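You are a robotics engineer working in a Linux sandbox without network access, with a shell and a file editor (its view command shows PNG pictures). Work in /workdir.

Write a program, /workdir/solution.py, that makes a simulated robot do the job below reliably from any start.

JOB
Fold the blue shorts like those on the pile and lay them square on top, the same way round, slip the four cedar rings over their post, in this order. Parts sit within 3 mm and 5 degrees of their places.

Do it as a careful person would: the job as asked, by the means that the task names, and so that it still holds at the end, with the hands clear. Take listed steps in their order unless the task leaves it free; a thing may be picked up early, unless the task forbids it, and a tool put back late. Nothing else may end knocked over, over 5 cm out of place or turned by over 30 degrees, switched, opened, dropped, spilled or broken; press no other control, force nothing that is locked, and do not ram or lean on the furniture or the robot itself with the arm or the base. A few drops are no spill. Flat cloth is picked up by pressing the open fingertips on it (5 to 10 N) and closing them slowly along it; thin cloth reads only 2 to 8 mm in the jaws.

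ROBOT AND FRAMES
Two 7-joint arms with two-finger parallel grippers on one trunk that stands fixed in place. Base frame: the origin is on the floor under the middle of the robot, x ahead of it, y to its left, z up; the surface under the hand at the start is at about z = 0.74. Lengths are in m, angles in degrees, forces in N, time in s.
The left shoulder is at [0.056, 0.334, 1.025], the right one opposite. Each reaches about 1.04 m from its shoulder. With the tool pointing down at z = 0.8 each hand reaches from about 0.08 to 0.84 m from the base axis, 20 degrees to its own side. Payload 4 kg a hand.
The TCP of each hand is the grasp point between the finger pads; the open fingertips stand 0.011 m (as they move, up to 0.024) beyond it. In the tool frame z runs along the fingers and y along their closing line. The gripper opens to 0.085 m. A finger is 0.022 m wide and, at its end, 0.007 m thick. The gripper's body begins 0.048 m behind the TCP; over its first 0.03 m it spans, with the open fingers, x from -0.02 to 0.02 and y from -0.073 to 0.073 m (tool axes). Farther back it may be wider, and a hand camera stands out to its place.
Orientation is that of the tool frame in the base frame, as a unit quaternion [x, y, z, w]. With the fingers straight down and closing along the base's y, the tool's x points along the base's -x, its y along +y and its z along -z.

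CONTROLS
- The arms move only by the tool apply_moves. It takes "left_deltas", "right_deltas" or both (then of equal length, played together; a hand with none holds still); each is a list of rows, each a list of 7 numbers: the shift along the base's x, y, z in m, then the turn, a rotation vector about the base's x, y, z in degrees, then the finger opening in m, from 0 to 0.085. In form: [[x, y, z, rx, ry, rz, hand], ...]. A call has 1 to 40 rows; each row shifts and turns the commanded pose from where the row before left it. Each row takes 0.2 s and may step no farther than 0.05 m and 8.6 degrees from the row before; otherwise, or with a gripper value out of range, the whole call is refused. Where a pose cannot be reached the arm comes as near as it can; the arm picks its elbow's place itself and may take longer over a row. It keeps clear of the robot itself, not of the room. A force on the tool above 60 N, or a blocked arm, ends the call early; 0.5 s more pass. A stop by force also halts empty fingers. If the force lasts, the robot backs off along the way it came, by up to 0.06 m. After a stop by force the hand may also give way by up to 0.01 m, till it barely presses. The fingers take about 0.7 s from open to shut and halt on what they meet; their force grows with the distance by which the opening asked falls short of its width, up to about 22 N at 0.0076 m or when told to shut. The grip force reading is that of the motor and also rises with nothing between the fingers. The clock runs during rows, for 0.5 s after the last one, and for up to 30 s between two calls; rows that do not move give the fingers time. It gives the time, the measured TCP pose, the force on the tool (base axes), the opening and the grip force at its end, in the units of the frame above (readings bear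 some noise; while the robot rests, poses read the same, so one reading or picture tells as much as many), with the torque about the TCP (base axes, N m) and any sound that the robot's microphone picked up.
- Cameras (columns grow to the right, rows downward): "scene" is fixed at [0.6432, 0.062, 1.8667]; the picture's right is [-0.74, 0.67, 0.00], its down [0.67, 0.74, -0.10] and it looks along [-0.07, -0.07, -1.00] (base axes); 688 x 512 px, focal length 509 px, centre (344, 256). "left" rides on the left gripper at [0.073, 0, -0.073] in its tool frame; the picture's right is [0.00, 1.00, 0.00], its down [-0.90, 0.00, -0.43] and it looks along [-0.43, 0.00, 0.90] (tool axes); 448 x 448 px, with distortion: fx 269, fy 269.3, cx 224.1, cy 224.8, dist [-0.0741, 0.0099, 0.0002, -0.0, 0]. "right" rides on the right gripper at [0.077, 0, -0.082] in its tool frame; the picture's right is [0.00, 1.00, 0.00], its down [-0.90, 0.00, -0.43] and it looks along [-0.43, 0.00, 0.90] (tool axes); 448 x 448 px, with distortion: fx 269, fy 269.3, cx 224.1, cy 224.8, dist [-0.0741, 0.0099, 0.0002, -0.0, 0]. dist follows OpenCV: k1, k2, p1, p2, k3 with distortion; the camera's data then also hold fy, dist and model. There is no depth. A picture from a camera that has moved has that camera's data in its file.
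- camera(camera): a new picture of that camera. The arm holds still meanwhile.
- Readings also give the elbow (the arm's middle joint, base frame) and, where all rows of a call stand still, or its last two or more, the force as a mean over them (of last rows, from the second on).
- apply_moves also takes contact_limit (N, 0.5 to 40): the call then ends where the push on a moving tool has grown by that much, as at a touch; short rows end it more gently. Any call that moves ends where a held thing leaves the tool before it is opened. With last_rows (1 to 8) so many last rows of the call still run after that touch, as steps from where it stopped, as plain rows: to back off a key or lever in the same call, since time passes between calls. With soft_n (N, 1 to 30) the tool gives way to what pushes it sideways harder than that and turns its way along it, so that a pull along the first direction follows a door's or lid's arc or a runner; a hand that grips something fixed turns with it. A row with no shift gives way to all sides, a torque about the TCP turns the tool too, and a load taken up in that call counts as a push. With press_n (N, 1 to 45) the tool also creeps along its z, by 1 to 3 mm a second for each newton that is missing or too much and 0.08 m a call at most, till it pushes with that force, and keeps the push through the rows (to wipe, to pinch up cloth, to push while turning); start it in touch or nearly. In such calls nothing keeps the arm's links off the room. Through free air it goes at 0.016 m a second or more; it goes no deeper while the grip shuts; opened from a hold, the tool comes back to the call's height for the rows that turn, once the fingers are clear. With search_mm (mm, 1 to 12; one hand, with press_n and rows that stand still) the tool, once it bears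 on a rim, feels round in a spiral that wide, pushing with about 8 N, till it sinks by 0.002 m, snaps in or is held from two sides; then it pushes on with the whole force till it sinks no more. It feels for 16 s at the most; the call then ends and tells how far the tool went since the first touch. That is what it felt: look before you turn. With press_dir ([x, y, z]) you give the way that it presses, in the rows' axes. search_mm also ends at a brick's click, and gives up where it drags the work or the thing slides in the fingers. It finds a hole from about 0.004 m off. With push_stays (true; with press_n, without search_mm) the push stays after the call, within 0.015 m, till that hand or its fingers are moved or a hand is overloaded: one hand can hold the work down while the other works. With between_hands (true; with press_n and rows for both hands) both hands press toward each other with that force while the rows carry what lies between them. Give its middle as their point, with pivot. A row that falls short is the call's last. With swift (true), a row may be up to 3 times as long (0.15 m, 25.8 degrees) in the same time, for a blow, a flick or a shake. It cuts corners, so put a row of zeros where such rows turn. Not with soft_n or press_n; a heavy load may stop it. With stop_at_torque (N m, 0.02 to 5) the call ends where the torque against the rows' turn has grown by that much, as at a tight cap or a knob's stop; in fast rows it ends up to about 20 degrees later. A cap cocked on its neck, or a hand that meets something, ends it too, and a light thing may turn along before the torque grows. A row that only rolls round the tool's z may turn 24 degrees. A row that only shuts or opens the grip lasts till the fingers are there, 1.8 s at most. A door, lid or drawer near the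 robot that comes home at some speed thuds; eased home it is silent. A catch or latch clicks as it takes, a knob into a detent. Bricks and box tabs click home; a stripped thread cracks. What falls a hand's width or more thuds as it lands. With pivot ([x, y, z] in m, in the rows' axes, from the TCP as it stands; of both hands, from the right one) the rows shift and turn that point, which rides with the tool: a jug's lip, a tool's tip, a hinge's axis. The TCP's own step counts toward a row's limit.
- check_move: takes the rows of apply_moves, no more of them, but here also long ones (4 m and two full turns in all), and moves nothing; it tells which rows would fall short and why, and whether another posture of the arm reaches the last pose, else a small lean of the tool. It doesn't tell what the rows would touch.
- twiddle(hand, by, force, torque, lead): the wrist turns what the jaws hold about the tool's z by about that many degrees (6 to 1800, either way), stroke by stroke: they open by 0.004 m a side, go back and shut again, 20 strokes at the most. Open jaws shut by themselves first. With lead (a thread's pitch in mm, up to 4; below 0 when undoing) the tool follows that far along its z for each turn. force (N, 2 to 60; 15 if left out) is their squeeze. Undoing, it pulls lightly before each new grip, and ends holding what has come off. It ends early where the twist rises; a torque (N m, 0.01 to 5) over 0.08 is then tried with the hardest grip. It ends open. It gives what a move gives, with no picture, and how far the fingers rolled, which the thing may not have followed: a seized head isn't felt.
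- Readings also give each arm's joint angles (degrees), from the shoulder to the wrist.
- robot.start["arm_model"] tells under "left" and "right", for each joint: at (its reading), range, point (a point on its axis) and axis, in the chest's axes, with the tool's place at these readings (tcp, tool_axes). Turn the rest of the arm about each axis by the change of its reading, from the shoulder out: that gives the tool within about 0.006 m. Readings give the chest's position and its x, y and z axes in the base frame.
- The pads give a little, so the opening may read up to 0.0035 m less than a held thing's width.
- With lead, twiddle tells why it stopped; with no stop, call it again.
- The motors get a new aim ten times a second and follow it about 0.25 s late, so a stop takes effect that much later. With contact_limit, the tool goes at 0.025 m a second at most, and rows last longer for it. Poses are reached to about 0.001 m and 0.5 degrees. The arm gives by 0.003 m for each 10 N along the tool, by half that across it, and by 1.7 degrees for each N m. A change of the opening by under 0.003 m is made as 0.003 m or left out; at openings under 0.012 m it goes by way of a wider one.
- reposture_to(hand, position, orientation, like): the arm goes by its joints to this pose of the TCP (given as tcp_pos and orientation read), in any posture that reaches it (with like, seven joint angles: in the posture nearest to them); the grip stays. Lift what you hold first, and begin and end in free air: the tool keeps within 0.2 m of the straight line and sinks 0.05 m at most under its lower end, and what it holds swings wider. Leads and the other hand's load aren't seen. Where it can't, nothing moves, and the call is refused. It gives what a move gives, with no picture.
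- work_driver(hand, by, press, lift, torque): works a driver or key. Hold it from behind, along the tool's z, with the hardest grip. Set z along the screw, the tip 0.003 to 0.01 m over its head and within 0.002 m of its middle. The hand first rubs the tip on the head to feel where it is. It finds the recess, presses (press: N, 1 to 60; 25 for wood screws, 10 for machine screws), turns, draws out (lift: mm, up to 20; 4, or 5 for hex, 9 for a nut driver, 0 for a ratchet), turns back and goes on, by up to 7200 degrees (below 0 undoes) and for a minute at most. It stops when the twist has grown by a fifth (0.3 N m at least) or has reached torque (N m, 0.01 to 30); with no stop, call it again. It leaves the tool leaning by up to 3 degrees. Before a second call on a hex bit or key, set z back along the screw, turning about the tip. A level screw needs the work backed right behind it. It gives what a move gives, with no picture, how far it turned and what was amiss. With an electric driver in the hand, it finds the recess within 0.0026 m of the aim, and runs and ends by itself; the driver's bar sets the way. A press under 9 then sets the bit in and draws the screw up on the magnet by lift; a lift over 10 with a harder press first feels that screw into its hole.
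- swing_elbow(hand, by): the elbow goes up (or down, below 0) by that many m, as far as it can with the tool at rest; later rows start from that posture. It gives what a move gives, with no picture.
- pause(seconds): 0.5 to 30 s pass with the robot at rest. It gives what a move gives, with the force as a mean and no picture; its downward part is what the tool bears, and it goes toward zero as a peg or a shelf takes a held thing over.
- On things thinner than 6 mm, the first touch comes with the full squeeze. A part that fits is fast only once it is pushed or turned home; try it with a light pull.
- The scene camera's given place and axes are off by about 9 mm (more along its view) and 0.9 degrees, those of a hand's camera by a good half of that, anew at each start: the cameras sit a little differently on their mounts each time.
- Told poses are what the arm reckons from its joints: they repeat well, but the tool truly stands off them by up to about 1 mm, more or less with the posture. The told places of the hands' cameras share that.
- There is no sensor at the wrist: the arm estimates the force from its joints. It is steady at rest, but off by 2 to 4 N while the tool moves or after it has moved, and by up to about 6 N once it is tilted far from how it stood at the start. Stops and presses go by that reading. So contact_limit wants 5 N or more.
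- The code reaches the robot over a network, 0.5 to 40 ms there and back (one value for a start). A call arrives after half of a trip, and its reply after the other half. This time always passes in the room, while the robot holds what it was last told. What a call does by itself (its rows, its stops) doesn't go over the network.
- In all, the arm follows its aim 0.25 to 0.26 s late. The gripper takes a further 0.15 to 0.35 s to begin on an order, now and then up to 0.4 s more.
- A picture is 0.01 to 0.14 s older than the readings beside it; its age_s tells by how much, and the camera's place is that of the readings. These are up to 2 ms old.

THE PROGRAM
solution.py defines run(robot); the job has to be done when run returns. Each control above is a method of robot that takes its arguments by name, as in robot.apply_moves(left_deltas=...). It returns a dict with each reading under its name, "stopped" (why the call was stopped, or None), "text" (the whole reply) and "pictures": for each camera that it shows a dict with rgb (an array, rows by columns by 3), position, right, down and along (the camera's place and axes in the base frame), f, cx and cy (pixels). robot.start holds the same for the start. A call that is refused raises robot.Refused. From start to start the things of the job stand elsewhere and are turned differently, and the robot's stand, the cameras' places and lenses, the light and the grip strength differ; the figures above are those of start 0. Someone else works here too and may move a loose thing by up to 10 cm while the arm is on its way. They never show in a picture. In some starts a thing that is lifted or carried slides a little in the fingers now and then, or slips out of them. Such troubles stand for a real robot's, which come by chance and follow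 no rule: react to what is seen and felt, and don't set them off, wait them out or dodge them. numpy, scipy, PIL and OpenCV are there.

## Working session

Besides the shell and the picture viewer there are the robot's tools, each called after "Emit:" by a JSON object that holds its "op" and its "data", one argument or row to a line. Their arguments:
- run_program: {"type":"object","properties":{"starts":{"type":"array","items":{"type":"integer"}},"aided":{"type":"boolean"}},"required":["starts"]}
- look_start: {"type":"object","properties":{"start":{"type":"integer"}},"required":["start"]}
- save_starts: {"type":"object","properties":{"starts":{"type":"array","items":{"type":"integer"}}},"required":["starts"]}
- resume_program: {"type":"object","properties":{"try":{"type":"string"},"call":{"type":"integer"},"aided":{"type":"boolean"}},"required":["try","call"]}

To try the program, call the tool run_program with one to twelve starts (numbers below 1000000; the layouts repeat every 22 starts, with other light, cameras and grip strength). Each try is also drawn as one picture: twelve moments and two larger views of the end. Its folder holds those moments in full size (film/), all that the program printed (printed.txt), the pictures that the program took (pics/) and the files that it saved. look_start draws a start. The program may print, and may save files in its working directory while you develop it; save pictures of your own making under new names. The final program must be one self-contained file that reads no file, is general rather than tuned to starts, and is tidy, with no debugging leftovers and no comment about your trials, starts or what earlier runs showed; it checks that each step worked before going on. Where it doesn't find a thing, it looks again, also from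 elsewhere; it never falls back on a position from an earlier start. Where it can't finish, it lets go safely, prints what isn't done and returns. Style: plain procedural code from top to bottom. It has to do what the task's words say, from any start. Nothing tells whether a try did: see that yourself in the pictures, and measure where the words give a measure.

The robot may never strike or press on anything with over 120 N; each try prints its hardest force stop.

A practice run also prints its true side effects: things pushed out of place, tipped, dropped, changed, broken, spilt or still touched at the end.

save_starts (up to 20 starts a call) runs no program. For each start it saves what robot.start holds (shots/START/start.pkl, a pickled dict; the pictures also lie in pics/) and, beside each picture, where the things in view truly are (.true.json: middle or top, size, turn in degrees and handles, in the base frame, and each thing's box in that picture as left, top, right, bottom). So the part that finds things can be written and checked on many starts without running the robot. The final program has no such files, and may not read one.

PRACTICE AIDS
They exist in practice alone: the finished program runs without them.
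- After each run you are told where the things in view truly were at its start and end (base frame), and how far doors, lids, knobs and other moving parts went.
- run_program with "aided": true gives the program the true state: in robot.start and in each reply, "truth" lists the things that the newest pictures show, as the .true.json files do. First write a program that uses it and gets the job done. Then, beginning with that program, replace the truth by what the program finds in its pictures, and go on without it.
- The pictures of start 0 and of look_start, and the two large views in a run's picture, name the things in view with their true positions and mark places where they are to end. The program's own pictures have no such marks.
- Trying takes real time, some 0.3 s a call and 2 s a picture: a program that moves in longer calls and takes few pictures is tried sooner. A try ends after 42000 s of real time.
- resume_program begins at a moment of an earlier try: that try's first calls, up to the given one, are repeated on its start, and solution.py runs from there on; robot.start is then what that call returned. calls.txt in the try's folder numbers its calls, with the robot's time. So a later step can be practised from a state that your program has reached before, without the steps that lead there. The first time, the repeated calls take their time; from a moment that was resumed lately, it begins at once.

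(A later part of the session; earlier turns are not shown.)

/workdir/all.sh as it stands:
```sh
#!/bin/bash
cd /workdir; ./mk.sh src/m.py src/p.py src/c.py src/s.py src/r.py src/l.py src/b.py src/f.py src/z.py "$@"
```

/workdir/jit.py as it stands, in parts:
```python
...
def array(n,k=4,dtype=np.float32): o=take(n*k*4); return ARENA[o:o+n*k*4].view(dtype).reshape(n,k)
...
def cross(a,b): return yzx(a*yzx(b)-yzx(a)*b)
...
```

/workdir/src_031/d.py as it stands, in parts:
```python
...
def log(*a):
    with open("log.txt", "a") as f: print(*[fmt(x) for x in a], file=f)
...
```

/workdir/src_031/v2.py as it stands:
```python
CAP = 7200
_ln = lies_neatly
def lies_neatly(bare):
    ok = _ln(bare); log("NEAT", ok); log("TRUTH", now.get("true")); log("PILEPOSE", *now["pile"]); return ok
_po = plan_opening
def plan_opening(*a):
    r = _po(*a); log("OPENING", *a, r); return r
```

Emit:
{"op": "run_program", "data": {
  "starts": [6053,6060,6070,6075],
  "aided": true
}}

```text
start 6053: the program ran to its end; ended at 346 s after 109 calls; force stops 0; side effects: none; picture: runs/032_start6053/film.png
truly, at the start (base frame, m): blue shorts middle [0.6, -0.447, 0.766], its own corners (two of the hem, then the upper outer ends) [[0.673, -0.414, 0.741], [0.553, -0.542, 0.741], [0.604, -0.436, 0.761], [0.632, -0.451, 0.768]], the middle of its top edge [0.679, -0.426, 0.764], 21% lying open; ring post middle [0.862, -0.115, 0.782], turned 4.0 degrees; cedar ring middle [0.729, -0.23, 0.747], turned -39.0 degrees; cedar ring middle [0.73, -0.105, 0.747], turned 137.0 degrees; cedar ring middle [0.451, -0.578, 0.747], turned -150.0 degrees; cedar ring middle [0.176, -0.706, 0.747], turned 61.0 degrees
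truly, at the end (base frame, m): blue shorts middle [0.6, -0.447, 0.766], its own corners (two of the hem, then the upper outer ends) [[0.673, -0.414, 0.741], [0.553, -0.542, 0.741], [0.604, -0.436, 0.761], [0.632, -0.451, 0.768]], the middle of its top edge [0.679, -0.426, 0.764], 21% lying open; ring post middle [0.862, -0.115, 0.782], turned 4.0 degrees; cedar ring middle [0.729, -0.23, 0.747], turned -39.0 degrees; cedar ring middle [0.73, -0.105, 0.747], turned 137.0 degrees; cedar ring middle [0.451, -0.578, 0.747], turned -150.0 degrees; cedar ring middle [0.176, -0.706, 0.747], turned 61.0 degrees

start 6060: the program ran to its end; ended at 322 s after 113 calls; force stops 0; side effects: none; picture: runs/032_start6060/film.png
truly, at the start (base frame, m): blue shorts middle [0.517, -0.508, 0.766], its own corners (two of the hem, then the upper outer ends) [[0.57, -0.448, 0.741], [0.513, -0.614, 0.741], [0.516, -0.496, 0.761], [0.548, -0.498, 0.768]], the middle of its top edge [0.581, -0.457, 0.764], 21% lying open; ring post middle [0.764, -0.334, 0.782], turned 92.0 degrees; cedar ring middle [0.615, -0.188, 0.747], turned -102.0 degrees; cedar ring middle [0.724, -0.197, 0.747], turned 117.0 degrees; cedar ring middle [0.342, -0.513, 0.747], turned -31.0 degrees; cedar ring middle [0.092, -0.848, 0.747], turned -116.0 degrees
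truly, at the end (base frame, m): blue shorts middle [0.517, -0.508, 0.766], its own corners (two of the hem, then the upper outer ends) [[0.57, -0.448, 0.741], [0.513, -0.614, 0.741], [0.516, -0.496, 0.761], [0.548, -0.498, 0.768]], the middle of its top edge [0.581, -0.457, 0.764], 21% lying open; ring post middle [0.764, -0.334, 0.782], turned 92.0 degrees; cedar ring middle [0.615, -0.188, 0.747], turned -102.0 degrees; cedar ring middle [0.724, -0.197, 0.747], turned 117.0 degrees; cedar ring middle [0.342, -0.513, 0.747], turned -31.0 degrees; cedar ring middle [0.092, -0.848, 0.747], turned -116.0 degrees

start 6070: the program ran to its end; ended at 338 s after 108 calls; force stops 0; side effects: none; picture: runs/032_start6070/film.png
truly, at the start (base frame, m): blue shorts middle [0.595, -0.546, 0.766], its own corners (two of the hem, then the upper outer ends) [[0.67, -0.514, 0.741], [0.546, -0.64, 0.741], [0.6, -0.535, 0.761], [0.627, -0.55, 0.768]], the middle of its top edge [0.675, -0.527, 0.764], 21% lying open; ring post middle [0.927, -0.315, 0.782], turned -23.0 degrees; cedar ring middle [0.708, -0.173, 0.747], turned -179.0 degrees; cedar ring middle [0.768, -0.435, 0.747], turned -169.0 degrees; cedar ring middle [0.32, -0.523, 0.747], turned 12.0 degrees; cedar ring middle [0.145, -0.681, 0.747], turned 107.0 degrees; folded shorts middle [0.405, -0.814, 0.764], turned -135.0 degrees; folded shorts middle [0.399, -0.808, 0.748], turned -138.0 degrees
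truly, at the end (base frame, m): blue shorts middle [0.595, -0.546, 0.766], its own corners (two of the hem, then the upper outer ends) [[0.67, -0.514, 0.741], [0.546, -0.64, 0.741], [0.6, -0.535, 0.761], [0.627, -0.55, 0.768]], the middle of its top edge [0.675, -0.527, 0.764], 21% lying open; ring post middle [0.927, -0.315, 0.782], turned -23.0 degrees; cedar ring middle [0.708, -0.173, 0.747], turned -179.0 degrees; cedar ring middle [0.768, -0.435, 0.747], turned -169.0 degrees; cedar ring middle [0.32, -0.523, 0.747], turned 12.0 degrees; cedar ring middle [0.145, -0.681, 0.747], turned 107.0 degrees

start 6075: the program ran to its end; ended at 343 s after 108 calls; force stops 0; side effects: none; picture: runs/032_start6075/film.png
truly, at the start (base frame, m): blue shorts middle [0.6, -0.447, 0.766], its own corners (two of the hem, then the upper outer ends) [[0.673, -0.414, 0.741], [0.553, -0.542, 0.741], [0.604, -0.436, 0.761], [0.632, -0.451, 0.768]], the middle of its top edge [0.679, -0.426, 0.764], 21% lying open; ring post middle [0.862, -0.115, 0.782], turned 4.0 degrees; cedar ring middle [0.729, -0.23, 0.747], turned -39.0 degrees; cedar ring middle [0.73, -0.105, 0.747], turned 137.0 degrees; cedar ring middle [0.451, -0.578, 0.747], turned -150.0 degrees; cedar ring middle [0.176, -0.706, 0.747], turned 61.0 degrees; folded shorts middle [0.326, -0.866, 0.764], turned -137.0 degrees; folded shorts middle [0.321, -0.859, 0.748], turned -139.0 degrees
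truly, at the end (base frame, m): blue shorts middle [0.6, -0.447, 0.766], its own corners (two of the hem, then the upper outer ends) [[0.673, -0.414, 0.741], [0.553, -0.542, 0.741], [0.604, -0.436, 0.761], [0.632, -0.451, 0.768]], the middle of its top edge [0.679, -0.426, 0.764], 21% lying open; ring post middle [0.862, -0.115, 0.782], turned 4.0 degrees; cedar ring middle [0.729, -0.23, 0.747], turned -39.0 degrees; cedar ring middle [0.73, -0.105, 0.747], turned 137.0 degrees; cedar ring middle [0.451, -0.578, 0.747], turned -150.0 degrees; cedar ring middle [0.176, -0.706, 0.747], turned 61.0 degrees
```

```bash
cd /workdir; for s in 6053 6060 6070 6075; do echo == $s $((s%4)); grep -h ^CASE runs/032_start$s/log.txt | sed 's/np.float64//g' | cut -c5-230; done
```

```text
== 6053 1
 [0.313, 0.571] -3 lean 48 crowd 0.091 [True, True] [1, 1] [0, 0] [1, 1] [0.866, 0.858] []
 [0.313, 0.571] -3 lean 48 crowd 0.091 [True, True] [1, 1] [0, 0] [0, 1] [0.881, 0.858] []
 [0.313, 0.571] -3 lean 54 crowd 0.06 [True, True] [0, 1] [1, 0] [1, 2] [0.903, 0.898] []
 [0.313, 0.571] -3 lean 62 crowd 0.017 [True, True] [0, 2] [0, 0] [0, 1] [0.904, 0.898] []
 [0.36, 0.42] 8 lean 24 crowd 0.043 [True, True] [1, 0] [1, 0] [0, 1] [0.888, 0.887] []
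 [0.36, 0.42] 8 lean 40 crowd 0.0 [True, True] [1, 0] [0, 0] [1, 1] [0.903, 0.904] []
 [0.36, 0.42] 8 lean 54 crowd 0.0 [True, True] [0, 1] [0, 0] [0, 1] [0.903, 0.901] []
 [0.36, 0.42] 8 lean 62 crowd 0.0 [True, True] [1, 1] [0, 1] [1, 1] [0.894, 0.898] []
 [0.45, 0.55] 0 lean 64 crowd 0.0 [True, True] [1, 1] [0, 0] [1, 1] [0.906, 0.902] []
 [0.45, 0.55] 0 lean 64 crowd 0.0 [True, True] [1, 1] [0, 0] [1, 1] [0.906, 0.889] []
 [0.45, 0.55] 0 lean 64 crowd 0.0 [True, True] [1, 1] [0, 0] [1, 1] [0.908, 0.912] []
 [0.45, 0.55] 0 lean 64 crowd 0.0 [True, True] [1, 1] [0, 0] [1, 1] [0.906, 0.887] []
== 6060 0
 [0.375, 0.467] -2 lean 32 crowd 0.072 [True, True] [1, 1] [0, 0] [0, 1] [0.881, 0.894] []
 [0.375, 0.467] -2 lean 40 crowd 0.044 [True, True] [1, 1] [0, 0] [1, 1] [0.881, 0.89] []
 [0.375, 0.467] -2 lean 54 crowd 0.011 [True, True] [0, 2] [0, 0] [1, 1] [0.881, 0.901] []
 [0.375, 0.467] -2 lean 62 crowd 0.009 [True, True] [1, 0] [0, 0] [1, 1] [0.882, 0.898] []
 [0.4, 0.52] -12 lean 42 crowd 0.143 [True, True] [0, 0] [1, 0] [0, 1] [0.904, 0.902] []
 [0.4, 0.52] -12 lean 42 crowd 0.143 [True, True] [1, 1] [1, 0] [1, 1] [0.904, 0.902] []
 [0.4, 0.52] -12 lean 54 crowd 0.098 [True, True] [1, 1] [0, 0] [1, 0] [0.905, 0.9] []
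 [0.4, 0.52] -12 lean 62 crowd 0.079 [True, True] [1, 1] [0, 0] [1, 1] [0.904, 0.898] []
 [0.42, 0.6] -20 lean 64 crowd 0.15 [True, True] [0, 0] [0, 0] [1, 1] [0.905, 0.897] []
 [0.42, 0.6] -20 lean 64 crowd 0.15 [True, True] [0, 1] [1, 0] [1, 1] [0.904, 0.897] []
 [0.42, 0.6] -20 lean 64 crowd 0.15 [True, True] [1, 1] [0, 0] [0, 0] [0.905, 0.897] []
 [0.42, 0.6] -20 lean 64 crowd 0.15 [True, True] [1, 2] [0, 0] [1, 1] [0.904, 0.897] []
== 6070 2
 [0.375, 0.467] -2 lean 32 crowd 0.072 [True, True] [1, 1] [0, 0] [1, 1] [0.88, 0.892] []
 [0.375, 0.467] -2 lean 40 crowd 0.044 [True, True] [1, 0] [0, 0] [0, 1] [0.879, 0.902] []
 [0.375, 0.467] -2 lean 54 crowd 0.011 [True, True] [2, 1] [1, 0] [1, 0] [0.879, 0.9] []
 [0.375, 0.467] -2 lean 62 crowd 0.009 [True, True] [1, 1] [0, 0] [1, 0] [0.881, 0.898] []
 [0.4, 0.52] -12 lean 42 crowd 0.143 [True, True] [1, 1] [0, 0] [0, 1] [0.906, 0.901] []
 [0.4, 0.52] -12 lean 42 crowd 0.143 [True, True] [1, 0] [0, 0] [1, 1] [0.905, 0.902] []
 [0.4, 0.52] -12 lean 54 crowd 0.098 [True, True] [0, 1] [0, 0] [1, 0] [0.905, 0.9] []
 [0.4, 0.52] -12 lean 62 crowd 0.079 [True, True] [1, 1] [0, 0] [1, 0] [0.903, 0.898] []
 [0.42, 0.6] -20 lean 64 crowd 0.15 [True, True] [1, 0] [0, 1] [0, 1] [0.904, 0.898] []
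 [0.42, 0.6] -20 lean 64 crowd 0.15 [True, True] [2, 0] [0, 0] [1, 1] [0.904, 0.898] []
 [0.42, 0.6] -20 lean 64 crowd 0.15 [True, True] [1, 1] [0, 0] [0, 1] [0.904, 0.897] []
 [0.42, 0.6] -20 lean 64 crowd 0.15 [True, True] [1, 1] [0, 0] [1, 1] [0.892, 0.895] []
== 6075 3
 [0.313, 0.571] -3 lean 48 crowd 0.091 [True, True] [2, 1] [0, 0] [1, 2] [0.87, 0.852] []
 [0.313, 0.571] -3 lean 48 crowd 0.091 [True, True] [1, 1] [0, 0] [1, 1] [0.87, 0.853] []
 [0.313, 0.571] -3 lean 54 crowd 0.06 [True, True] [1, 1] [0, 0] [1, 0] [0.903, 0.897] []
 [0.313, 0.571] -3 lean 62 crowd 0.016 [True, True] [1, 1] [0, 0] [1, 0] [0.903, 0.898] []
 [0.36, 0.42] 8 lean 24 crowd 0.043 [True, True] [1, 1] [0, 0] [0, 1] [0.89, 0.894] []
 [0.36, 0.42] 8 lean 40 crowd 0.0 [True, True] [0, 0] [0, 0] [0, 1] [0.892, 0.904] []
 [0.36, 0.42] 8 lean 54 crowd 0.0 [True, True] [1, 1] [0, 0] [1, 1] [0.892, 0.9] []
 [0.36, 0.42] 8 lean 62 crowd 0.0 [True, True] [1, 1] [0, 1] [1, 0] [0.904, 0.899] []
 [0.45, 0.55] 0 lean 64 crowd 0.0 [True, True] [1, 1] [0, 0] [1, 0] [0.894, 0.896] []
 [0.45, 0.55] 0 lean 64 crowd 0.0 [True, True] [0, 1] [0, 0] [1, 1] [0.894, 0.897] []
 [0.45, 0.55] 0 lean 64 crowd 0.0 [True, True] [1, 1] [0, 0] [0, 1] [0.882, 0.898] []
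 [0.45, 0.55] 0 lean 64 crowd 0.0 [True, True] [1, 1] [0, 0] [1, 1] [0.893, 0.898] []
```

```bash
cd /workdir; for s in 6053 6060; do grep -h -B1 -E "^CASE" runs/032_start$s/log.txt | grep -v -e '^--' | sed 's/np.float64//g; s/F\[[^]]*\]//g' | cut -c1-330 | head -14; done; grep -h -E "TRAVEL|MOVE!" runs/032_start*/log.txt | sed 's/F\[[^]]*\]//g' | cut -c1-300 | head -20; echo; grep -E "other arm" runs/02[6-9]*/log.txt runs/03[01]*/log.txt | sed 's/F\[[^]]*\]//g; s/out of reach, approached as far as the arm can//g; s/log.txt//; s/runs.//' | cut -c1-290
```

```text
   MOVE! t=32.1 real=24 l:[0.737, 0.55, 0.866] lean0  g0.0 r:[0.369, 0.557, 0.858] lean49  g0.0 ['left hand out of reach, approached as far as the arm can: row 3 (row 3: the arm would meet the other arm; short by 0.035 m and 0.0 degrees)', 'right hand out of reach, approached as far as the arm can: row 3 (row 3: the arm would me
CASE [0.313, 0.571] -3 lean 48 crowd 0.091 [True, True] [1, 1] [0, 0] [1, 1] [0.866, 0.858] []
   MOVE! t=60.3 real=48 l:[0.737, 0.549, 0.881] lean0  g0.0 r:[0.368, 0.557, 0.858] lean49  g0.0 ['left hand out of reach, approached as far as the arm can: row 3 (row 3: the arm would meet the other arm; short by 0.023 m and 0.0 degrees)', 'right hand out of reach, approached as far as the arm can: row 3 (row 3: the arm would m
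CASE [0.313, 0.571] -3 lean 48 crowd 0.091 [True, True] [1, 1] [0, 0] [0, 1] [0.881, 0.858] []
   move t=87.6 real=71 l:[0.737, 0.549, 0.903] lean0  g0.0 r:[0.368, 0.555, 0.898] lean55  g0.0 
CASE [0.313, 0.571] -3 lean 54 crowd 0.06 [True, True] [0, 1] [1, 0] [1, 2] [0.903, 0.898] []
   move t=118.1 real=95 l:[0.737, 0.548, 0.904] lean0  g0.0 r:[0.369, 0.552, 0.898] lean63  g0.0 
CASE [0.313, 0.571] -3 lean 62 crowd 0.017 [True, True] [0, 2] [0, 0] [0, 1] [0.904, 0.898] []
   MOVE! t=146.2 real=117 l:[0.781, 0.479, 0.888] lean4  g0.0 r:[0.416, 0.427, 0.887] lean27  g0.0 ['left hand out of reach, approached as far as the arm can: row 3 (row 3: joint 4 at its end (1 is at the shoulder); short by 0.011 m and 0.0 degrees)', 'stopped in row 3 (left hand): the arm was blocked (arm near the other arm); t
CASE [0.36, 0.42] 8 lean 24 crowd 0.043 [True, True] [1, 0] [1, 0] [0, 1] [0.888, 0.887] []
   move t=173.3 real=138 l:[0.78, 0.479, 0.903] lean4  g0.0 r:[0.416, 0.42, 0.904] lean41  g0.0 
CASE [0.36, 0.42] 8 lean 40 crowd 0.0 [True, True] [1, 0] [0, 0] [1, 1] [0.903, 0.904] []
   move t=204.6 real=164 l:[0.779, 0.479, 0.903] lean4  g0.0 r:[0.418, 0.414, 0.901] lean55  g0.0 
CASE [0.36, 0.42] 8 lean 54 crowd 0.0 [True, True] [0, 1] [0, 0] [0, 1] [0.903, 0.901] []
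   move t=30.6 real=22 l:[0.8, 0.451, 0.881] lean6  g0.0 r:[0.431, 0.461, 0.894] lean34  g0.0 ['left hand out of reach, approached as far as the arm can: row 3 (row 3: joint 4 at its end (1 is at the shoulder); short by 0.024 m and 0.0 degrees)', 'right hand out of reach, approached as far as the arm can: row 3 (row 3: the arm w
CASE [0.375, 0.467] -2 lean 32 crowd 0.072 [True, True] [1, 1] [0, 0] [0, 1] [0.881, 0.894] []
   MOVE! t=56.9 real=41 l:[0.8, 0.452, 0.881] lean6  g0.0 r:[0.431, 0.457, 0.89] lean42  g0.0 ['left hand out of reach, approached as far as the arm can: row 3 (row 3: joint 4 at its end (1 is at the shoulder); short by 0.024 m and 0.0 degrees)', 'stopped in row 3 (left hand): the arm was blocked (arm near the other arm); the co
CASE [0.375, 0.467] -2 lean 40 crowd 0.044 [True, True] [1, 1] [0, 0] [1, 1] [0.881, 0.89] []
   move t=84.4 real=62 l:[0.8, 0.451, 0.881] lean6  g0.0 r:[0.431, 0.452, 0.901] lean55  g0.0 ['left hand out of reach, approached as far as the arm can: row 3 (row 3: joint 4 at its end (1 is at the shoulder); short by 0.024 m and 0.0 degrees)']
CASE [0.375, 0.467] -2 lean 54 crowd 0.011 [True, True] [0, 2] [0, 0] [1, 1] [0.881, 0.901] []
   move t=114.2 real=85 l:[0.8, 0.452, 0.882] lean6  g0.0 r:[0.432, 0.449, 0.898] lean63  g0.0 ['left hand out of reach, approached as far as the arm can: row 3 (row 3: joint 4 at its end (1 is at the shoulder); short by 0.022 m and 0.0 degrees)']
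CASE [0.375, 0.467] -2 lean 62 crowd 0.009 [True, True] [1, 0] [0, 0] [1, 1] [0.882, 0.898] []
   move t=142.5 real=106 l:[0.818, 0.431, 0.904] lean11  g0.0 r:[0.453, 0.5, 0.902] lean43  g0.0 
CASE [0.4, 0.52] -12 lean 42 crowd 0.143 [True, True] [0, 0] [1, 0] [0, 1] [0.904, 0.902] []
   move t=169.0 real=125 l:[0.817, 0.431, 0.904] lean10  g0.0 r:[0.454, 0.5, 0.902] lean43  g0.0 
CASE [0.4, 0.52] -12 lean 42 crowd 0.143 [True, True] [1, 1] [1, 0] [1, 1] [0.904, 0.902] []
   move t=195.8 real=146 l:[0.817, 0.43, 0.905] lean10  g0.0 r:[0.451, 0.495, 0.9] lean55  g0.0 
CASE [0.4, 0.52] -12 lean 54 crowd 0.098 [True, True] [1, 1] [0, 0] [1, 0] [0.905, 0.9] []
   MOVE! t=32.1 real=24 l:[0.737, 0.55, 0.866] lean0  g0.0 r:[0.369, 0.557, 0.858] lean49  g0.0 ['left hand out of reach, approached as far as the arm can: row 3 (row 3: the arm would meet the other arm; short by 0.035 m and 0.0 degrees)', 'right hand out of reach, approached as far as the arm can: 
   MOVE! t=60.3 real=48 l:[0.737, 0.549, 0.881] lean0  g0.0 r:[0.368, 0.557, 0.858] lean49  g0.0 ['left hand out of reach, approached as far as the arm can: row 3 (row 3: the arm would meet the other arm; short by 0.023 m and 0.0 degrees)', 'right hand out of reach, approached as far as the arm can:
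   MOVE! t=146.2 real=117 l:[0.781, 0.479, 0.888] lean4  g0.0 r:[0.416, 0.427, 0.887] lean27  g0.0 ['left hand out of reach, approached as far as the arm can: row 3 (row 3: joint 4 at its end (1 is at the shoulder); short by 0.011 m and 0.0 degrees)', 'stopped in row 3 (left hand): the arm was block
   MOVE! t=56.9 real=41 l:[0.8, 0.452, 0.881] lean6  g0.0 r:[0.431, 0.457, 0.89] lean42  g0.0 ['left hand out of reach, approached as far as the arm can: row 3 (row 3: joint 4 at its end (1 is at the shoulder); short by 0.024 m and 0.0 degrees)', 'stopped in row 3 (left hand): the arm was blocked (a
   TRAVEL! t=263.7 real=197 r:[0.513, 0.466, 0.904] lean52  g0.0847 ['stopped (left hand): the arm was blocked (hand on the other arm); the commanded pose is now the measured one']
   TRAVEL! t=285.0 real=214 r:[0.487, 0.492, 0.912] lean56  g0.0851 ['stopped (left hand): the arm was blocked (hand on the other arm); the commanded pose is now the measured one']
   TRAVEL! t=307.9 real=232 r:[0.468, 0.508, 0.894] lean52  g0.0847 ['stopped (left hand): the arm was blocked (hand on the other arm); the commanded pose is now the measured one']
   TRAVEL! t=148.0 real=114 r:[0.453, 0.497, 0.901] lean42  g0.0847 ['the left upper arm leant on something, up to 17 N', 'stopped (left hand): the arm was blocked (upper arm on the other arm); the commanded pose is now the measured one']
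   MOVE! t=28.4 real=22 l:[0.738, 0.548, 0.87] lean0  g0.0 r:[0.367, 0.556, 0.852] lean48  g0.0 ['left hand out of reach, approached as far as the arm can: row 3 (row 3: the arm would meet the other arm; short by 0.035 m and 0.0 degrees)', 'right hand out of reach, approached as far as the arm can: 
   MOVE! t=29.6 real=23 r:[0.368, 0.558, 0.86] lean49  g0.0429 ['right hand out of reach, approached as far as the arm can: row 1 (row 1: the arm would meet the other arm; short by 0.024 m and 0.0 degrees)']
   MOVE! t=53.0 real=42 l:[0.738, 0.549, 0.87] lean0  g0.0 r:[0.367, 0.556, 0.853] lean48  g0.0 ['left hand out of reach, approached as far as the arm can: row 3 (row 3: the arm would meet the other arm; short by 0.035 m and 0.0 degrees)', 'right hand out of reach, approached as far as the arm can: 
   MOVE! t=54.2 real=43 r:[0.368, 0.557, 0.859] lean49  g0.0853 ['right hand out of reach, approached as far as the arm can: row 1 (row 1: the arm would meet the other arm; short by 0.047 m and 0.0 degrees)']
   MOVE! t=139.6 real=111 l:[0.78, 0.479, 0.89] lean4  g0.0 r:[0.415, 0.427, 0.894] lean26  g0.0 ['left hand out of reach, approached as far as the arm can: row 3 (row 3: joint 4 at its end (1 is at the shoulder); short by 0.012 m and 0.0 degrees)', 'stopped in row 3 (left hand): the arm was blocked

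026_start5007/:   MOVE! t=611.9 real=4745 l:[0.765, 0.745, 1.036] lean31  g0.0032 r:[0.346, 0.602, 1.022] lean64  g0.004 ['stopped in row 6 (left hand): the arm was blocked (arm near the other arm); the commanded pose is now the measured one']
026_start5007/:   MOVE! t=614.4 real=4785 l:[0.811, 0.737, 1.189] lean60  g0.0032 r:[0.423, 0.537, 1.182] lean72  g0.004 ['left hand : row 6 (row 6: the arm would meet the other arm; short by 0.01 m and 1.0 degrees)', 'right hand : row 6 (row 6: the arm would meet the other arm; short by 0
026_start5007/:   MOVE! t=616.1 real=4815 l:[0.829, 0.734, 1.197] lean61  g0.0032 r:[0.446, 0.518, 1.189] lean71  g0.004 ['right hand : row 1 (row 1: the arm would meet the other arm; short by 0.013 m and 2.0 degrees)']
027_start5023/:   MOVE! t=581.7 real=5430 l:[0.661, 0.448, 1.028] lean0  g0.0048 r:[0.344, 0.451, 1.028] lean52  g0.0031 ['stopped in row 2 (left hand): the arm was blocked (arm near the other arm); the commanded pose is now the measured one']
027_start5023/:   MOVE! t=583.1 real=5460 l:[0.67, 0.457, 1.072] lean5  g0.0048 r:[0.347, 0.451, 1.034] lean52  g0.0031 ['right hand : row 1 (row 1: the arm would meet the other arm; short by 0.036 m and 4.0 degrees)']
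027_start5023/:   MOVE! t=662.4 real=6530 l:[0.654, 0.552, 1.033] lean2  g0.0037 r:[0.291, 0.454, 1.032] lean52  g0.0051 ['stopped in row 5 (left hand): the arm was blocked (arm near the other arm); the commanded pose is now the measured one']
029_start5029/:   MOVE! t=680.1 real=4496 l:[0.701, 0.795, 1.036] lean32  g0.0048 r:[0.302, 0.616, 1.02] lean64  g0.0036 ['stopped in row 6 (left hand): the arm was blocked (arm near the other arm); the commanded pose is now the measured one']
029_start5030/:   MOVE! t=443.4 real=2927 l:[0.757, 0.757, 1.035] lean32  g0.0036 r:[0.345, 0.598, 1.022] lean62  g0.0036 ['stopped in row 6 (left hand): the arm was blocked (arm near the other arm); the commanded pose is now the measured one']
029_start5030/:   MOVE! t=447.0 real=3027 l:[0.809, 0.768, 1.219] lean60  g0.0036 r:[0.45, 0.512, 1.205] lean70  g0.0036 ['right hand : row 7 (row 7: the arm would meet the other arm; short by 0.022 m and 3.0 degrees)']
030_start6009/:   MOVE! t=595.3 real=4833 l:[0.418, -0.481, 1.215] lean64  g0.004 r:[0.814, -0.714, 1.221] lean60  g0.0032 ['left hand : row 12 (row 12: the arm would meet the other arm; short by 0.007 m and 1.0 degrees)']
030_start6009/:   MOVE! t=596.4 real=4877 l:[0.388, -0.536, 1.213] lean74  g0.004 r:[0.774, -0.789, 1.22] lean60  g0.0032 ['left hand : row 2 (row 2: the arm would meet the other arm; short by 0.013 m and 2.0 degrees)']
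030_start6013/:   MOVE! t=510.6 real=3660 l:[0.733, 0.429, 0.988] lean6  g0.0044 r:[0.313, 0.437, 0.95] lean52  g0.0032 ['right hand : row 5 (row 5: the arm would meet the other arm; short by 0.032 m and 0.0 degrees)']
030_start6013/:   MOVE! t=516.5 real=3794 l:[0.755, 0.43, 1.029] lean11  g0.0044 r:[0.313, 0.437, 0.953] lean52  g0.0032 ['stopped in row 27 (left hand): the arm was blocked (arm near the other arm); the commanded pose is now the measured one']
030_start6013/:   MOVE! t=519.8 real=3871 l:[0.739, 0.53, 1.22] lean60  g0.0044 r:[0.308, 0.493, 1.21] lean56  g0.0032 ['right hand : row 9 (row 9: the arm would meet the other arm; short by 0.012 m and 2.0 degrees)']
030_start6020/:   MOVE! t=639.2 real=5010 l:[0.656, 0.55, 1.011] lean0  g0.0032 r:[0.285, 0.443, 1.012] lean51  g0.004 ['left hand : row 6 (row 6: the arm would meet the other arm; short by 0.023 m and 0.0 degrees)', 'right hand : row 6 (row 6: the arm would meet the other arm; short by 0.
030_start6020/:   MOVE! t=640.1 real=5037 l:[0.657, 0.552, 1.013] lean0  g0.0032 r:[0.284, 0.442, 1.014] lean51  g0.004 ['stopped in row 2 (left hand): the arm was blocked (arm near the other arm); the commanded pose is now the measured one']
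031_start6052/:   MOVE! t=384.3 real=1243 l:[0.66, 0.651, 1.015] lean8  g0.0049 r:[0.331, 0.607, 1.015] lean63  g0.0029 ['stopped in row 2 (left hand): the arm was blocked (arm near the other arm); the commanded pose is now the measured one']
031_start6057/:   MOVE! t=340.5 real=1444 l:[0.727, 0.415, 0.99] lean4  g0.0032 r:[0.33, 0.418, 0.966] lean52  g0.0041 ['right hand : row 5 (row 5: the arm would meet the other arm; short by 0.015 m and 0.0 degrees)']
031_start6057/:   MOVE! t=343.6 real=1479 l:[0.736, 0.415, 1.002] lean7  g0.0032 r:[0.328, 0.419, 0.972] lean52  g0.0041 ['right hand : row 6 (row 6: the arm would meet the other arm; short by 0.003 m and 0.0 degrees)']
031_start6057/:   MOVE! t=347.6 real=1521 l:[0.641, 0.566, 1.221] lean60  g0.0032 r:[0.28, 0.431, 1.205] lean44  g0.0036 ['right hand : row 10 (row 10: the arm would meet the other arm; short by 0.02 m and 4.0 degrees)']
031_start6057/:   move t=471.2 real=2176 l:[0.723, 0.548, 1.024] lean11  g0.0036 r:[0.317, 0.452, 1.024] lean51  g0.0044 ['left hand : row 6 (row 6: the arm would meet the other arm; short by 0.011 m and 0.0 degrees)']
031_start6057/:   MOVE! t=472.4 real=2188 l:[0.727, 0.548, 1.027] lean12  g0.0036 r:[0.315, 0.452, 1.025] lean51  g0.0044 ['stopped in row 4 (left hand): the arm was blocked (upper arm on the other arm); the commanded pose is now the measured one']
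031_start6061/:   MOVE! t=253.2 real=409 l:[0.249, -0.363, 0.979] lean50  g0.0851 ['left hand : row 5 (row 5: the arm would meet the other arm; short by 0.011 m and 2.0 degrees)']
031_start6061/:   TRAVEL! t=253.2 real=409 l:[0.249, -0.363, 0.979] lean50  g0.0851 ['left hand : row 5 (row 5: the arm would meet the other arm; short by 0.011 m and 2.0 degrees)']
031_start6061/:   MOVE! t=254.5 real=411 l:[0.278, -0.38, 0.96] lean52  g0.0825 ['left hand : row 1 (row 1: the arm would meet the other arm; short by 0.004 m and 0.0 degrees)']
031_start6061/:   MOVE! t=255.7 real=413 l:[0.28, -0.381, 0.958] lean52  g0.0651 ['left hand : row 1 (row 1: the arm would meet the other arm; short by 0.039 m and 0.0 degrees)']
031_start6061/:   MOVE! t=282.3 real=436 l:[0.333, -0.379, 0.884] lean48  g0.0783 ['left hand : row 2 (row 2: the arm would meet the other arm; short by 0.023 m and 4.0 degrees)']
031_start6061/:   MOVE! t=283.5 real=437 l:[0.334, -0.38, 0.883] lean48  g0.0651 ['left hand : row 1 (row 1: the arm would meet the other arm; short by 0.042 m and 0.0 degrees)']
031_start6064/:   MOVE! t=679.5 real=2158 l:[0.801, 0.665, 1.033] lean31  g0.0032 r:[0.369, 0.591, 1.026] lean64  g0.0041 ['stopped in row 8 (left hand): the arm was blocked (arm near the other arm); the commanded pose is now the measured one']
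031_start6064/:   MOVE! t=681.9 real=2192 l:[0.859, 0.627, 1.198] lean60  g0.0032 r:[0.442, 0.504, 1.186] lean67  g0.0041 ['right hand : row 6 (row 6: the arm would meet the other arm; short by 0.017 m and 2.0 degrees)']
031_start6064/:   MOVE! t=682.6 real=2203 l:[0.859, 0.627, 1.198] lean60  g0.0032 r:[0.443, 0.502, 1.186] lean67  g0.0041 ['left hand : row 1 (row 1: the arm would meet the other arm; short by 0.025 m and 4.0 degrees)', 'right hand : row 1 (row 1: the arm would meet the other arm; short by
031_start6064/:   MOVE! t=683.4 real=2211 l:[0.859, 0.627, 1.198] lean60  g0.0032 r:[0.443, 0.502, 1.186] lean67  g0.0041 ['left hand : row 1 (row 1: the arm would meet the other arm; short by 0.023 m and 4.0 degrees)', 'right hand : row 1 (row 1: the arm would meet the other arm; short by
```

```bash
cd /workdir; grep -E "leant|on the other arm|blocked \([a-z ]* on " runs/02[4-9]*/log.txt runs/03[0-2]*/log.txt | sed 's/F\[[^]]*\]//g; s/out of reach, approached as far as the arm can//g; s/log.txt//; s/runs.//; s/; the commanded pose is now the measured one//' | cut -c1-300; echo; awk '/^> (make_room|shift)|^< (shift|spot)|MOVE!|TRAVEL!|wanted/' runs/031_start6061/log.txt | sed 's/F\[[^]]*\]//g; s/out of reach, approached as far as the arm can//g' | cut -c1-210 | head -60
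```

```text
024_start5/:   move t=437.8 real=4666 l:[0.88, 0.466, 0.997] lean32  g0.0024 r:[0.566, 0.479, 0.996] lean56  g0.0065 ['the left forearm leant on something, up to 29 N']
024_start5/:   move t=439.3 real=4697 l:[0.888, 0.467, 1.011] lean36  g0.0024 r:[0.56, 0.481, 1.001] lean56  g0.0065 ['the left forearm leant on something, up to 10 N']
029_start5026/:   MOVE! t=576.5 real=4917 l:[0.568, -0.164, 0.771] lean34  g0.0032 r:[0.684, -0.319, 0.83] lean17  g0.0071 ['stopped in row 6 (left hand): the arm was blocked (hand on something outside)']
031_start6057/:   MOVE! t=472.4 real=2188 l:[0.727, 0.548, 1.027] lean12  g0.0036 r:[0.315, 0.452, 1.025] lean51  g0.0044 ['stopped in row 4 (left hand): the arm was blocked (upper arm on the other arm)']
032_start6060/:   TRAVEL! t=263.7 real=197 r:[0.513, 0.466, 0.904] lean52  g0.0847 ['stopped (left hand): the arm was blocked (hand on the other arm)']
032_start6060/:   TRAVEL! t=285.0 real=214 r:[0.487, 0.492, 0.912] lean56  g0.0851 ['stopped (left hand): the arm was blocked (hand on the other arm)']
032_start6060/:   TRAVEL! t=307.9 real=232 r:[0.468, 0.508, 0.894] lean52  g0.0847 ['stopped (left hand): the arm was blocked (hand on the other arm)']
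032_start6070/:   move t=145.5 real=111 l:[0.817, 0.431, 0.906] lean10  g0.0 r:[0.453, 0.499, 0.901] lean43  g0.0 ['the left upper arm leant on something, up to 6 N']
032_start6070/:   move t=147.0 real=113 r:[0.452, 0.499, 0.901] lean43  g0.0852 ['the left upper arm leant on something, up to 13 N']
032_start6070/:   TRAVEL! t=148.0 real=114 r:[0.453, 0.497, 0.901] lean42  g0.0847 ['the left upper arm leant on something, up to 17 N', 'stopped (left hand): the arm was blocked (upper arm on the other arm)']
032_start6070/:   move t=149.3 real=115 l:[0.817, 0.43, 0.905] lean12  g0.0847 ['the left upper arm leant on something, up to 9 N']
032_start6075/:   MOVE! t=139.6 real=111 l:[0.78, 0.479, 0.89] lean4  g0.0 r:[0.415, 0.427, 0.894] lean26  g0.0 ['left hand : row 3 (row 3: joint 4 at its end (1 is at the shoulder); short by 0.012 m and 0.0 degrees)', 'stopped in row 3 (left hand): the arm was blocked (upper arm on the other arm)']

> make_room real=89
> shift real=263 left {'kind': 'post', 'place': [0.757, 0.384, 0.747]} [0.67, 0.642, 0.747]
< spot [0.757, 0.383, 0.747]
   MOVE! t=139.3 real=296 l:[0.69, 0.562, 0.836] lean0  g0.0 ['stopped in row 6 (left hand): the held thing left the tool; the commanded pose is now the measured one']
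< shift False
> shift real=312 left {'kind': 'post', 'place': [0.742, 0.515, 0.747]} [0.69, 0.642, 0.747]
< spot [0.742, 0.515, 0.747]
< shift True
> shift real=329 left {'kind': 'ring', 'place': [0.624, 0.483, 0.748]} [0.57, 0.642, 0.747]
< spot [0.625, 0.482, 0.748]
< shift True
> shift real=343 left {'kind': 'ring', 'place': [0.489, 0.226, 0.748]} [0.49, 0.682, 0.747]
< spot [0.49, 0.226, 0.748]
< shift True
> shift real=360 left {'kind': 'ring', 'place': [0.535, -0.32, 0.748]} [0.81, 0.662, 0.747]
< spot [0.538, -0.319, 0.748]
< shift True
> shift real=383 left {'kind': 'ring', 'place': [0.491, -0.491, 0.748]} [0.91, 0.682, 0.747]
< spot None
< spot [0.493, -0.492, 0.748]
< spot None
< spot [0.493, -0.493, 0.748]
< spot None
< spot [0.493, -0.493, 0.748]
   MOVE! t=253.2 real=409 l:[0.249, -0.363, 0.979] lean50  g0.0851 ['left hand : row 5 (row 5: the arm would meet the other arm; short by 0.011 m and 2.0 degrees)']
   TRAVEL! t=253.2 real=409 l:[0.249, -0.363, 0.979] lean50  g0.0851 ['left hand : row 5 (row 5: the arm would meet the other arm; short by 0.011 m and 2.0 degrees)']
   wanted [0.136, -0.381, 0.9]
< spot [0.49, -0.492, 0.748]
   MOVE! t=254.5 real=411 l:[0.278, -0.38, 0.96] lean52  g0.0825 ['left hand : row 1 (row 1: the arm would meet the other arm; short by 0.004 m and 0.0 degrees)']
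   MOVE! t=255.7 real=413 l:[0.28, -0.381, 0.958] lean52  g0.0651 ['left hand : row 1 (row 1: the arm would meet the other arm; short by 0.039 m and 0.0 degrees)']
< spot None
< spot [0.493, -0.493, 0.748]
< spot [0.493, -0.491, 0.748]
   MOVE! t=282.3 real=436 l:[0.333, -0.379, 0.884] lean48  g0.0783 ['left hand : row 2 (row 2: the arm would meet the other arm; short by 0.023 m and 4.0 degrees)']
   MOVE! t=283.5 real=437 l:[0.334, -0.38, 0.883] lean48  g0.0651 ['left hand : row 1 (row 1: the arm would meet the other arm; short by 0.042 m and 0.0 degrees)']
< shift False
> shift real=458 left {'kind': 'ring', 'place': [0.49, -0.491, 0.748]} [0.91, 0.682, 0.747]
< spot [0.492, -0.492, 0.748]
   MOVE! t=329.0 real=482 l:[0.8, 0.544, 0.782] lean42  g0.0297 ['stopped in row 37 (left hand): the held thing left the tool; the commanded pose is now the measured one']
< shift False
> shift real=502 left {'kind': 'ring', 'place': [0.745, 0.486, 0.748]} [0.91, 0.682, 0.747]
< spot [0.746, 0.486, 0.748]
< shift True
   MOVE! t=386.4 real=541 r:[0.83, -0.411, 0.786] lean10  g0.0803 ["stopped in row 1 (right hand): the force on the tool changed by as much as was asked; the commanded pose now lies on the row's line, as far al
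   MOVE! t=392.2 real=554 r:[0.646, -0.45, 0.876] lean0  g0.0836 
   MOVE! t=425.2 real=840 l:[0.481, 0.05, 1.04] lean0  g0.0055 r:[0.879, -0.101, 1.035] lean38  g0.0077 ["stopped in row 20 (right hand): the force on the tool changed by as much as was asked; the commanded pos
   MOVE! t=528.1 real=1572 l:[0.635, 0.236, 0.767] lean0  g0.0035 r:[0.788, -0.094, 0.772] lean17  g0.0024 ['stopped in row 5 (right hand): the held thing left the tool; the commanded pose is now the measured o
   MOVE! t=533.4 real=1622 l:[0.62, 0.267, 0.909] lean0  g0.0035 r:[0.801, -0.123, 0.909] lean20  g0.0024 ["stopped in row 13 (left hand): the force on the tool changed by as much as was asked; the commanded po
   MOVE! t=607.9 real=2088 r:[0.589, -0.547, 0.806] lean0  g0.0123 ["stopped in row 2 (right hand): the force on the tool changed by as much as was asked; the commanded pose now lies on the row's line, as far a
   MOVE! t=617.6 real=2181 r:[0.544, -0.409, 0.807] lean0  g0.0128 ["stopped in row 2 (right hand): the force on the tool changed by as much as was asked; the commanded pose now lies on the row's line, as far a
```

```bash
cd /workdir; export OMP_NUM_THREADS=1; cat > tq.py <<'E'
import sys,re,glob,numpy as np
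UP=np.array([0,0,1.])
for d in sorted(sum((glob.glob(f'runs/{a}*') for a in sys.argv[1:]),[])):
    L=open(d+'/log.txt').read().split('\n')
    for i,l in enumerate(L):
        if l.startswith('PILEPOSE') and '{' in L[i-1]:
            o,a=[np.array(eval(x)) for x in re.findall(r'\[.*?\]',l)]; t=eval(L[i-1][L[i-1].index('{'):]); loc=lambda p:np.round(1000*(np.array(p)-o)@np.c_[a,-np.cross(UP,a)]).astype(int)
            V=[x for x in L[:i] if x.startswith('VIEW')][-1].split()[1]
            print(d[-4:]+'/'+V,L[i-2][5],'hems',loc(t['own_corners'][:2]).tolist(),'waist',loc(t['own_corners'][2:]).tolist(),'neck',loc(t['neck']).tolist(),'top',t.get('top_z'),'open',t.get('lies_open'),{k:v for k,v in t.items() if k in('size','size_m')})
E
python tq.py 031 029; ./all.sh src/d.py src/v2.py; python nv.py 029 | cut -c1-110; grep -h TRUTH runs/031_start6059/log.txt | cut -c1-900
```

```text
5024/10 F hems [[201, 270], [169, 281]] waist [[231, 178], [228, 199]] neck [246, 40] top 0.817 open 0.27 {}
5024/17 T hems [[184, 268], [187, 249]] waist [[250, 176], [227, 202]] neck [255, 49] top 0.808 open 0.29 {}
5025/9 F hems [[183, 287], [172, 312]] waist [[225, 260], [231, 194]] neck [114, 239] top 0.831 open 0.27 {}
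5026/13 F hems [[199, 258], [163, 267]] waist [[252, 120], [241, 131]] neck [241, -25] top 0.813 open 0.3 {}
5027/9 F hems [[248, -61], [172, 286]] waist [[241, 174], [292, -2]] neck [248, 1] top 0.817 open 0.34 {}
5028/9 T hems [[220, 266], [190, 286]] waist [[234, 189], [251, 179]] neck [271, 51] top 0.806 open 0.29 {}
5030/16 F hems [[224, 252], [203, 282]] waist [[226, 215], [238, 167]] neck [247, 26] top 0.818 open 0.27 {}
5031/9 T hems [[214, 263], [160, 286]] waist [[260, 192], [240, 194]] neck [260, 30] top 0.812 open 0.29 {}
5032/8 T hems [[212, 259], [193, 290]] waist [[249, 198], [244, 170]] neck [251, 34] top 0.807 open 0.28 {}
5033/9 T hems [[208, 269], [174, 286]] waist [[242, 213], [206, 197]] neck [264, 55] top 0.815 open 0.28 {}
5034/9 T hems [[193, 278], [176, 288]] waist [[240, 205], [256, 181]] neck [240, 23] top 0.81 open 0.28 {}
5035/16 F hems [[190, 283], [323, -11]] waist [[291, -77], [238, 232]] neck [240, 65] top 0.811 open 0.41 {}
6053/13 F hems [[186, 258], [161, 268]] waist [[233, 197], [222, 177]] neck [253, 31] top 0.81 open 0.29 {}
6057/17 F hems [[221, 259], [207, 270]] waist [[216, 236], [232, 152]] neck [260, 92] top 0.817 open 0.26 {}
6059/10 T hems [[216, 261], [174, 273]] waist [[242, 172], [251, 186]] neck [251, 21] top 0.828 open 0.28 {}
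6061/9 T hems [[199, 273], [170, 292]] waist [[240, 216], [238, 188]] neck [248, 38] top 0.808 open 0.28 {}
6069/9 F hems [[199, 280], [144, 263]] waist [[227, 212], [212, 212]] neck [249, 61] top 0.819 open 0.26 {}
6074/10 F hems [[212, 251], [180, 282]] waist [[245, 204], [230, 216]] neck [281, 84] top 0.822 open 0.27 {}
5024/10  F seen n/f/l/r [19  4  6 -1] bare [6 8 7 4] beyond 15 crease 0.019 band -25
5024/17  T seen n/f/l/r [ 9  4  7 -1] bare [6 9 7 5] beyond 6 crease 0.011 band 1
5025/9   F seen n/f/l/r [25  5  4 13] bare [7 9 8 5] beyond 25 crease 0.021 band -28
5026/13  F seen n/f/l/r [ 4  5 43 -2] bare [ 5 27 14  4] beyond 35 crease 0.018 band -15
5027/9   F seen n/f/l/r [10 39 61 -1] bare [7 7 5 4] beyond 59 crease 0.016 band -23
5028/9   T seen n/f/l/r [ 7 13  5  0] bare [7 9 9 5] beyond 4 crease 0.016 band -20
5030/16  F seen n/f/l/r [10 -6 19  0] bare [6 1 4 4] beyond 15 crease 0.021 band -33
5031/9   T seen n/f/l/r [13  5  2  0] bare [7 8 7 5] beyond 6 crease 0.012 band -2
5032/8   T seen n/f/l/r [5 5 2 0] bare [7 9 7 5] beyond 0 crease 0.016 band -13
5033/9   T seen n/f/l/r [14  7  1 -1] bare [7 6 6 4] beyond 8 crease 0.012 band -15
5034/9   T seen n/f/l/r [12  3  0 -1] bare [6 6 5 4] beyond 6 crease 0.010 band -24
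5035/16  F seen n/f/l/r [ 6 47 86 -2] bare [5 4 4 4] beyond 83 crease 0.014 band 3
TRUTH {'name': 'blue shorts', 'centre': [0.642, -0.461, 0.784], 'corners': [[0.497, -0.374, 0.793], [0.575, -0.618, 0.773], [0.771, -0.562, 0.77], [0.743, -0.316, 0.792]], 'top_z': 0.828, 'own_corners': [[0.775, -0.556, 0.781], [0.738, -0.579, 0.784], [0.776, -0.464, 0.823], [0.788, -0.475, 0.791]], 'lies_open': 0.28, 'neck': [0.743, -0.316, 0.792]}
```

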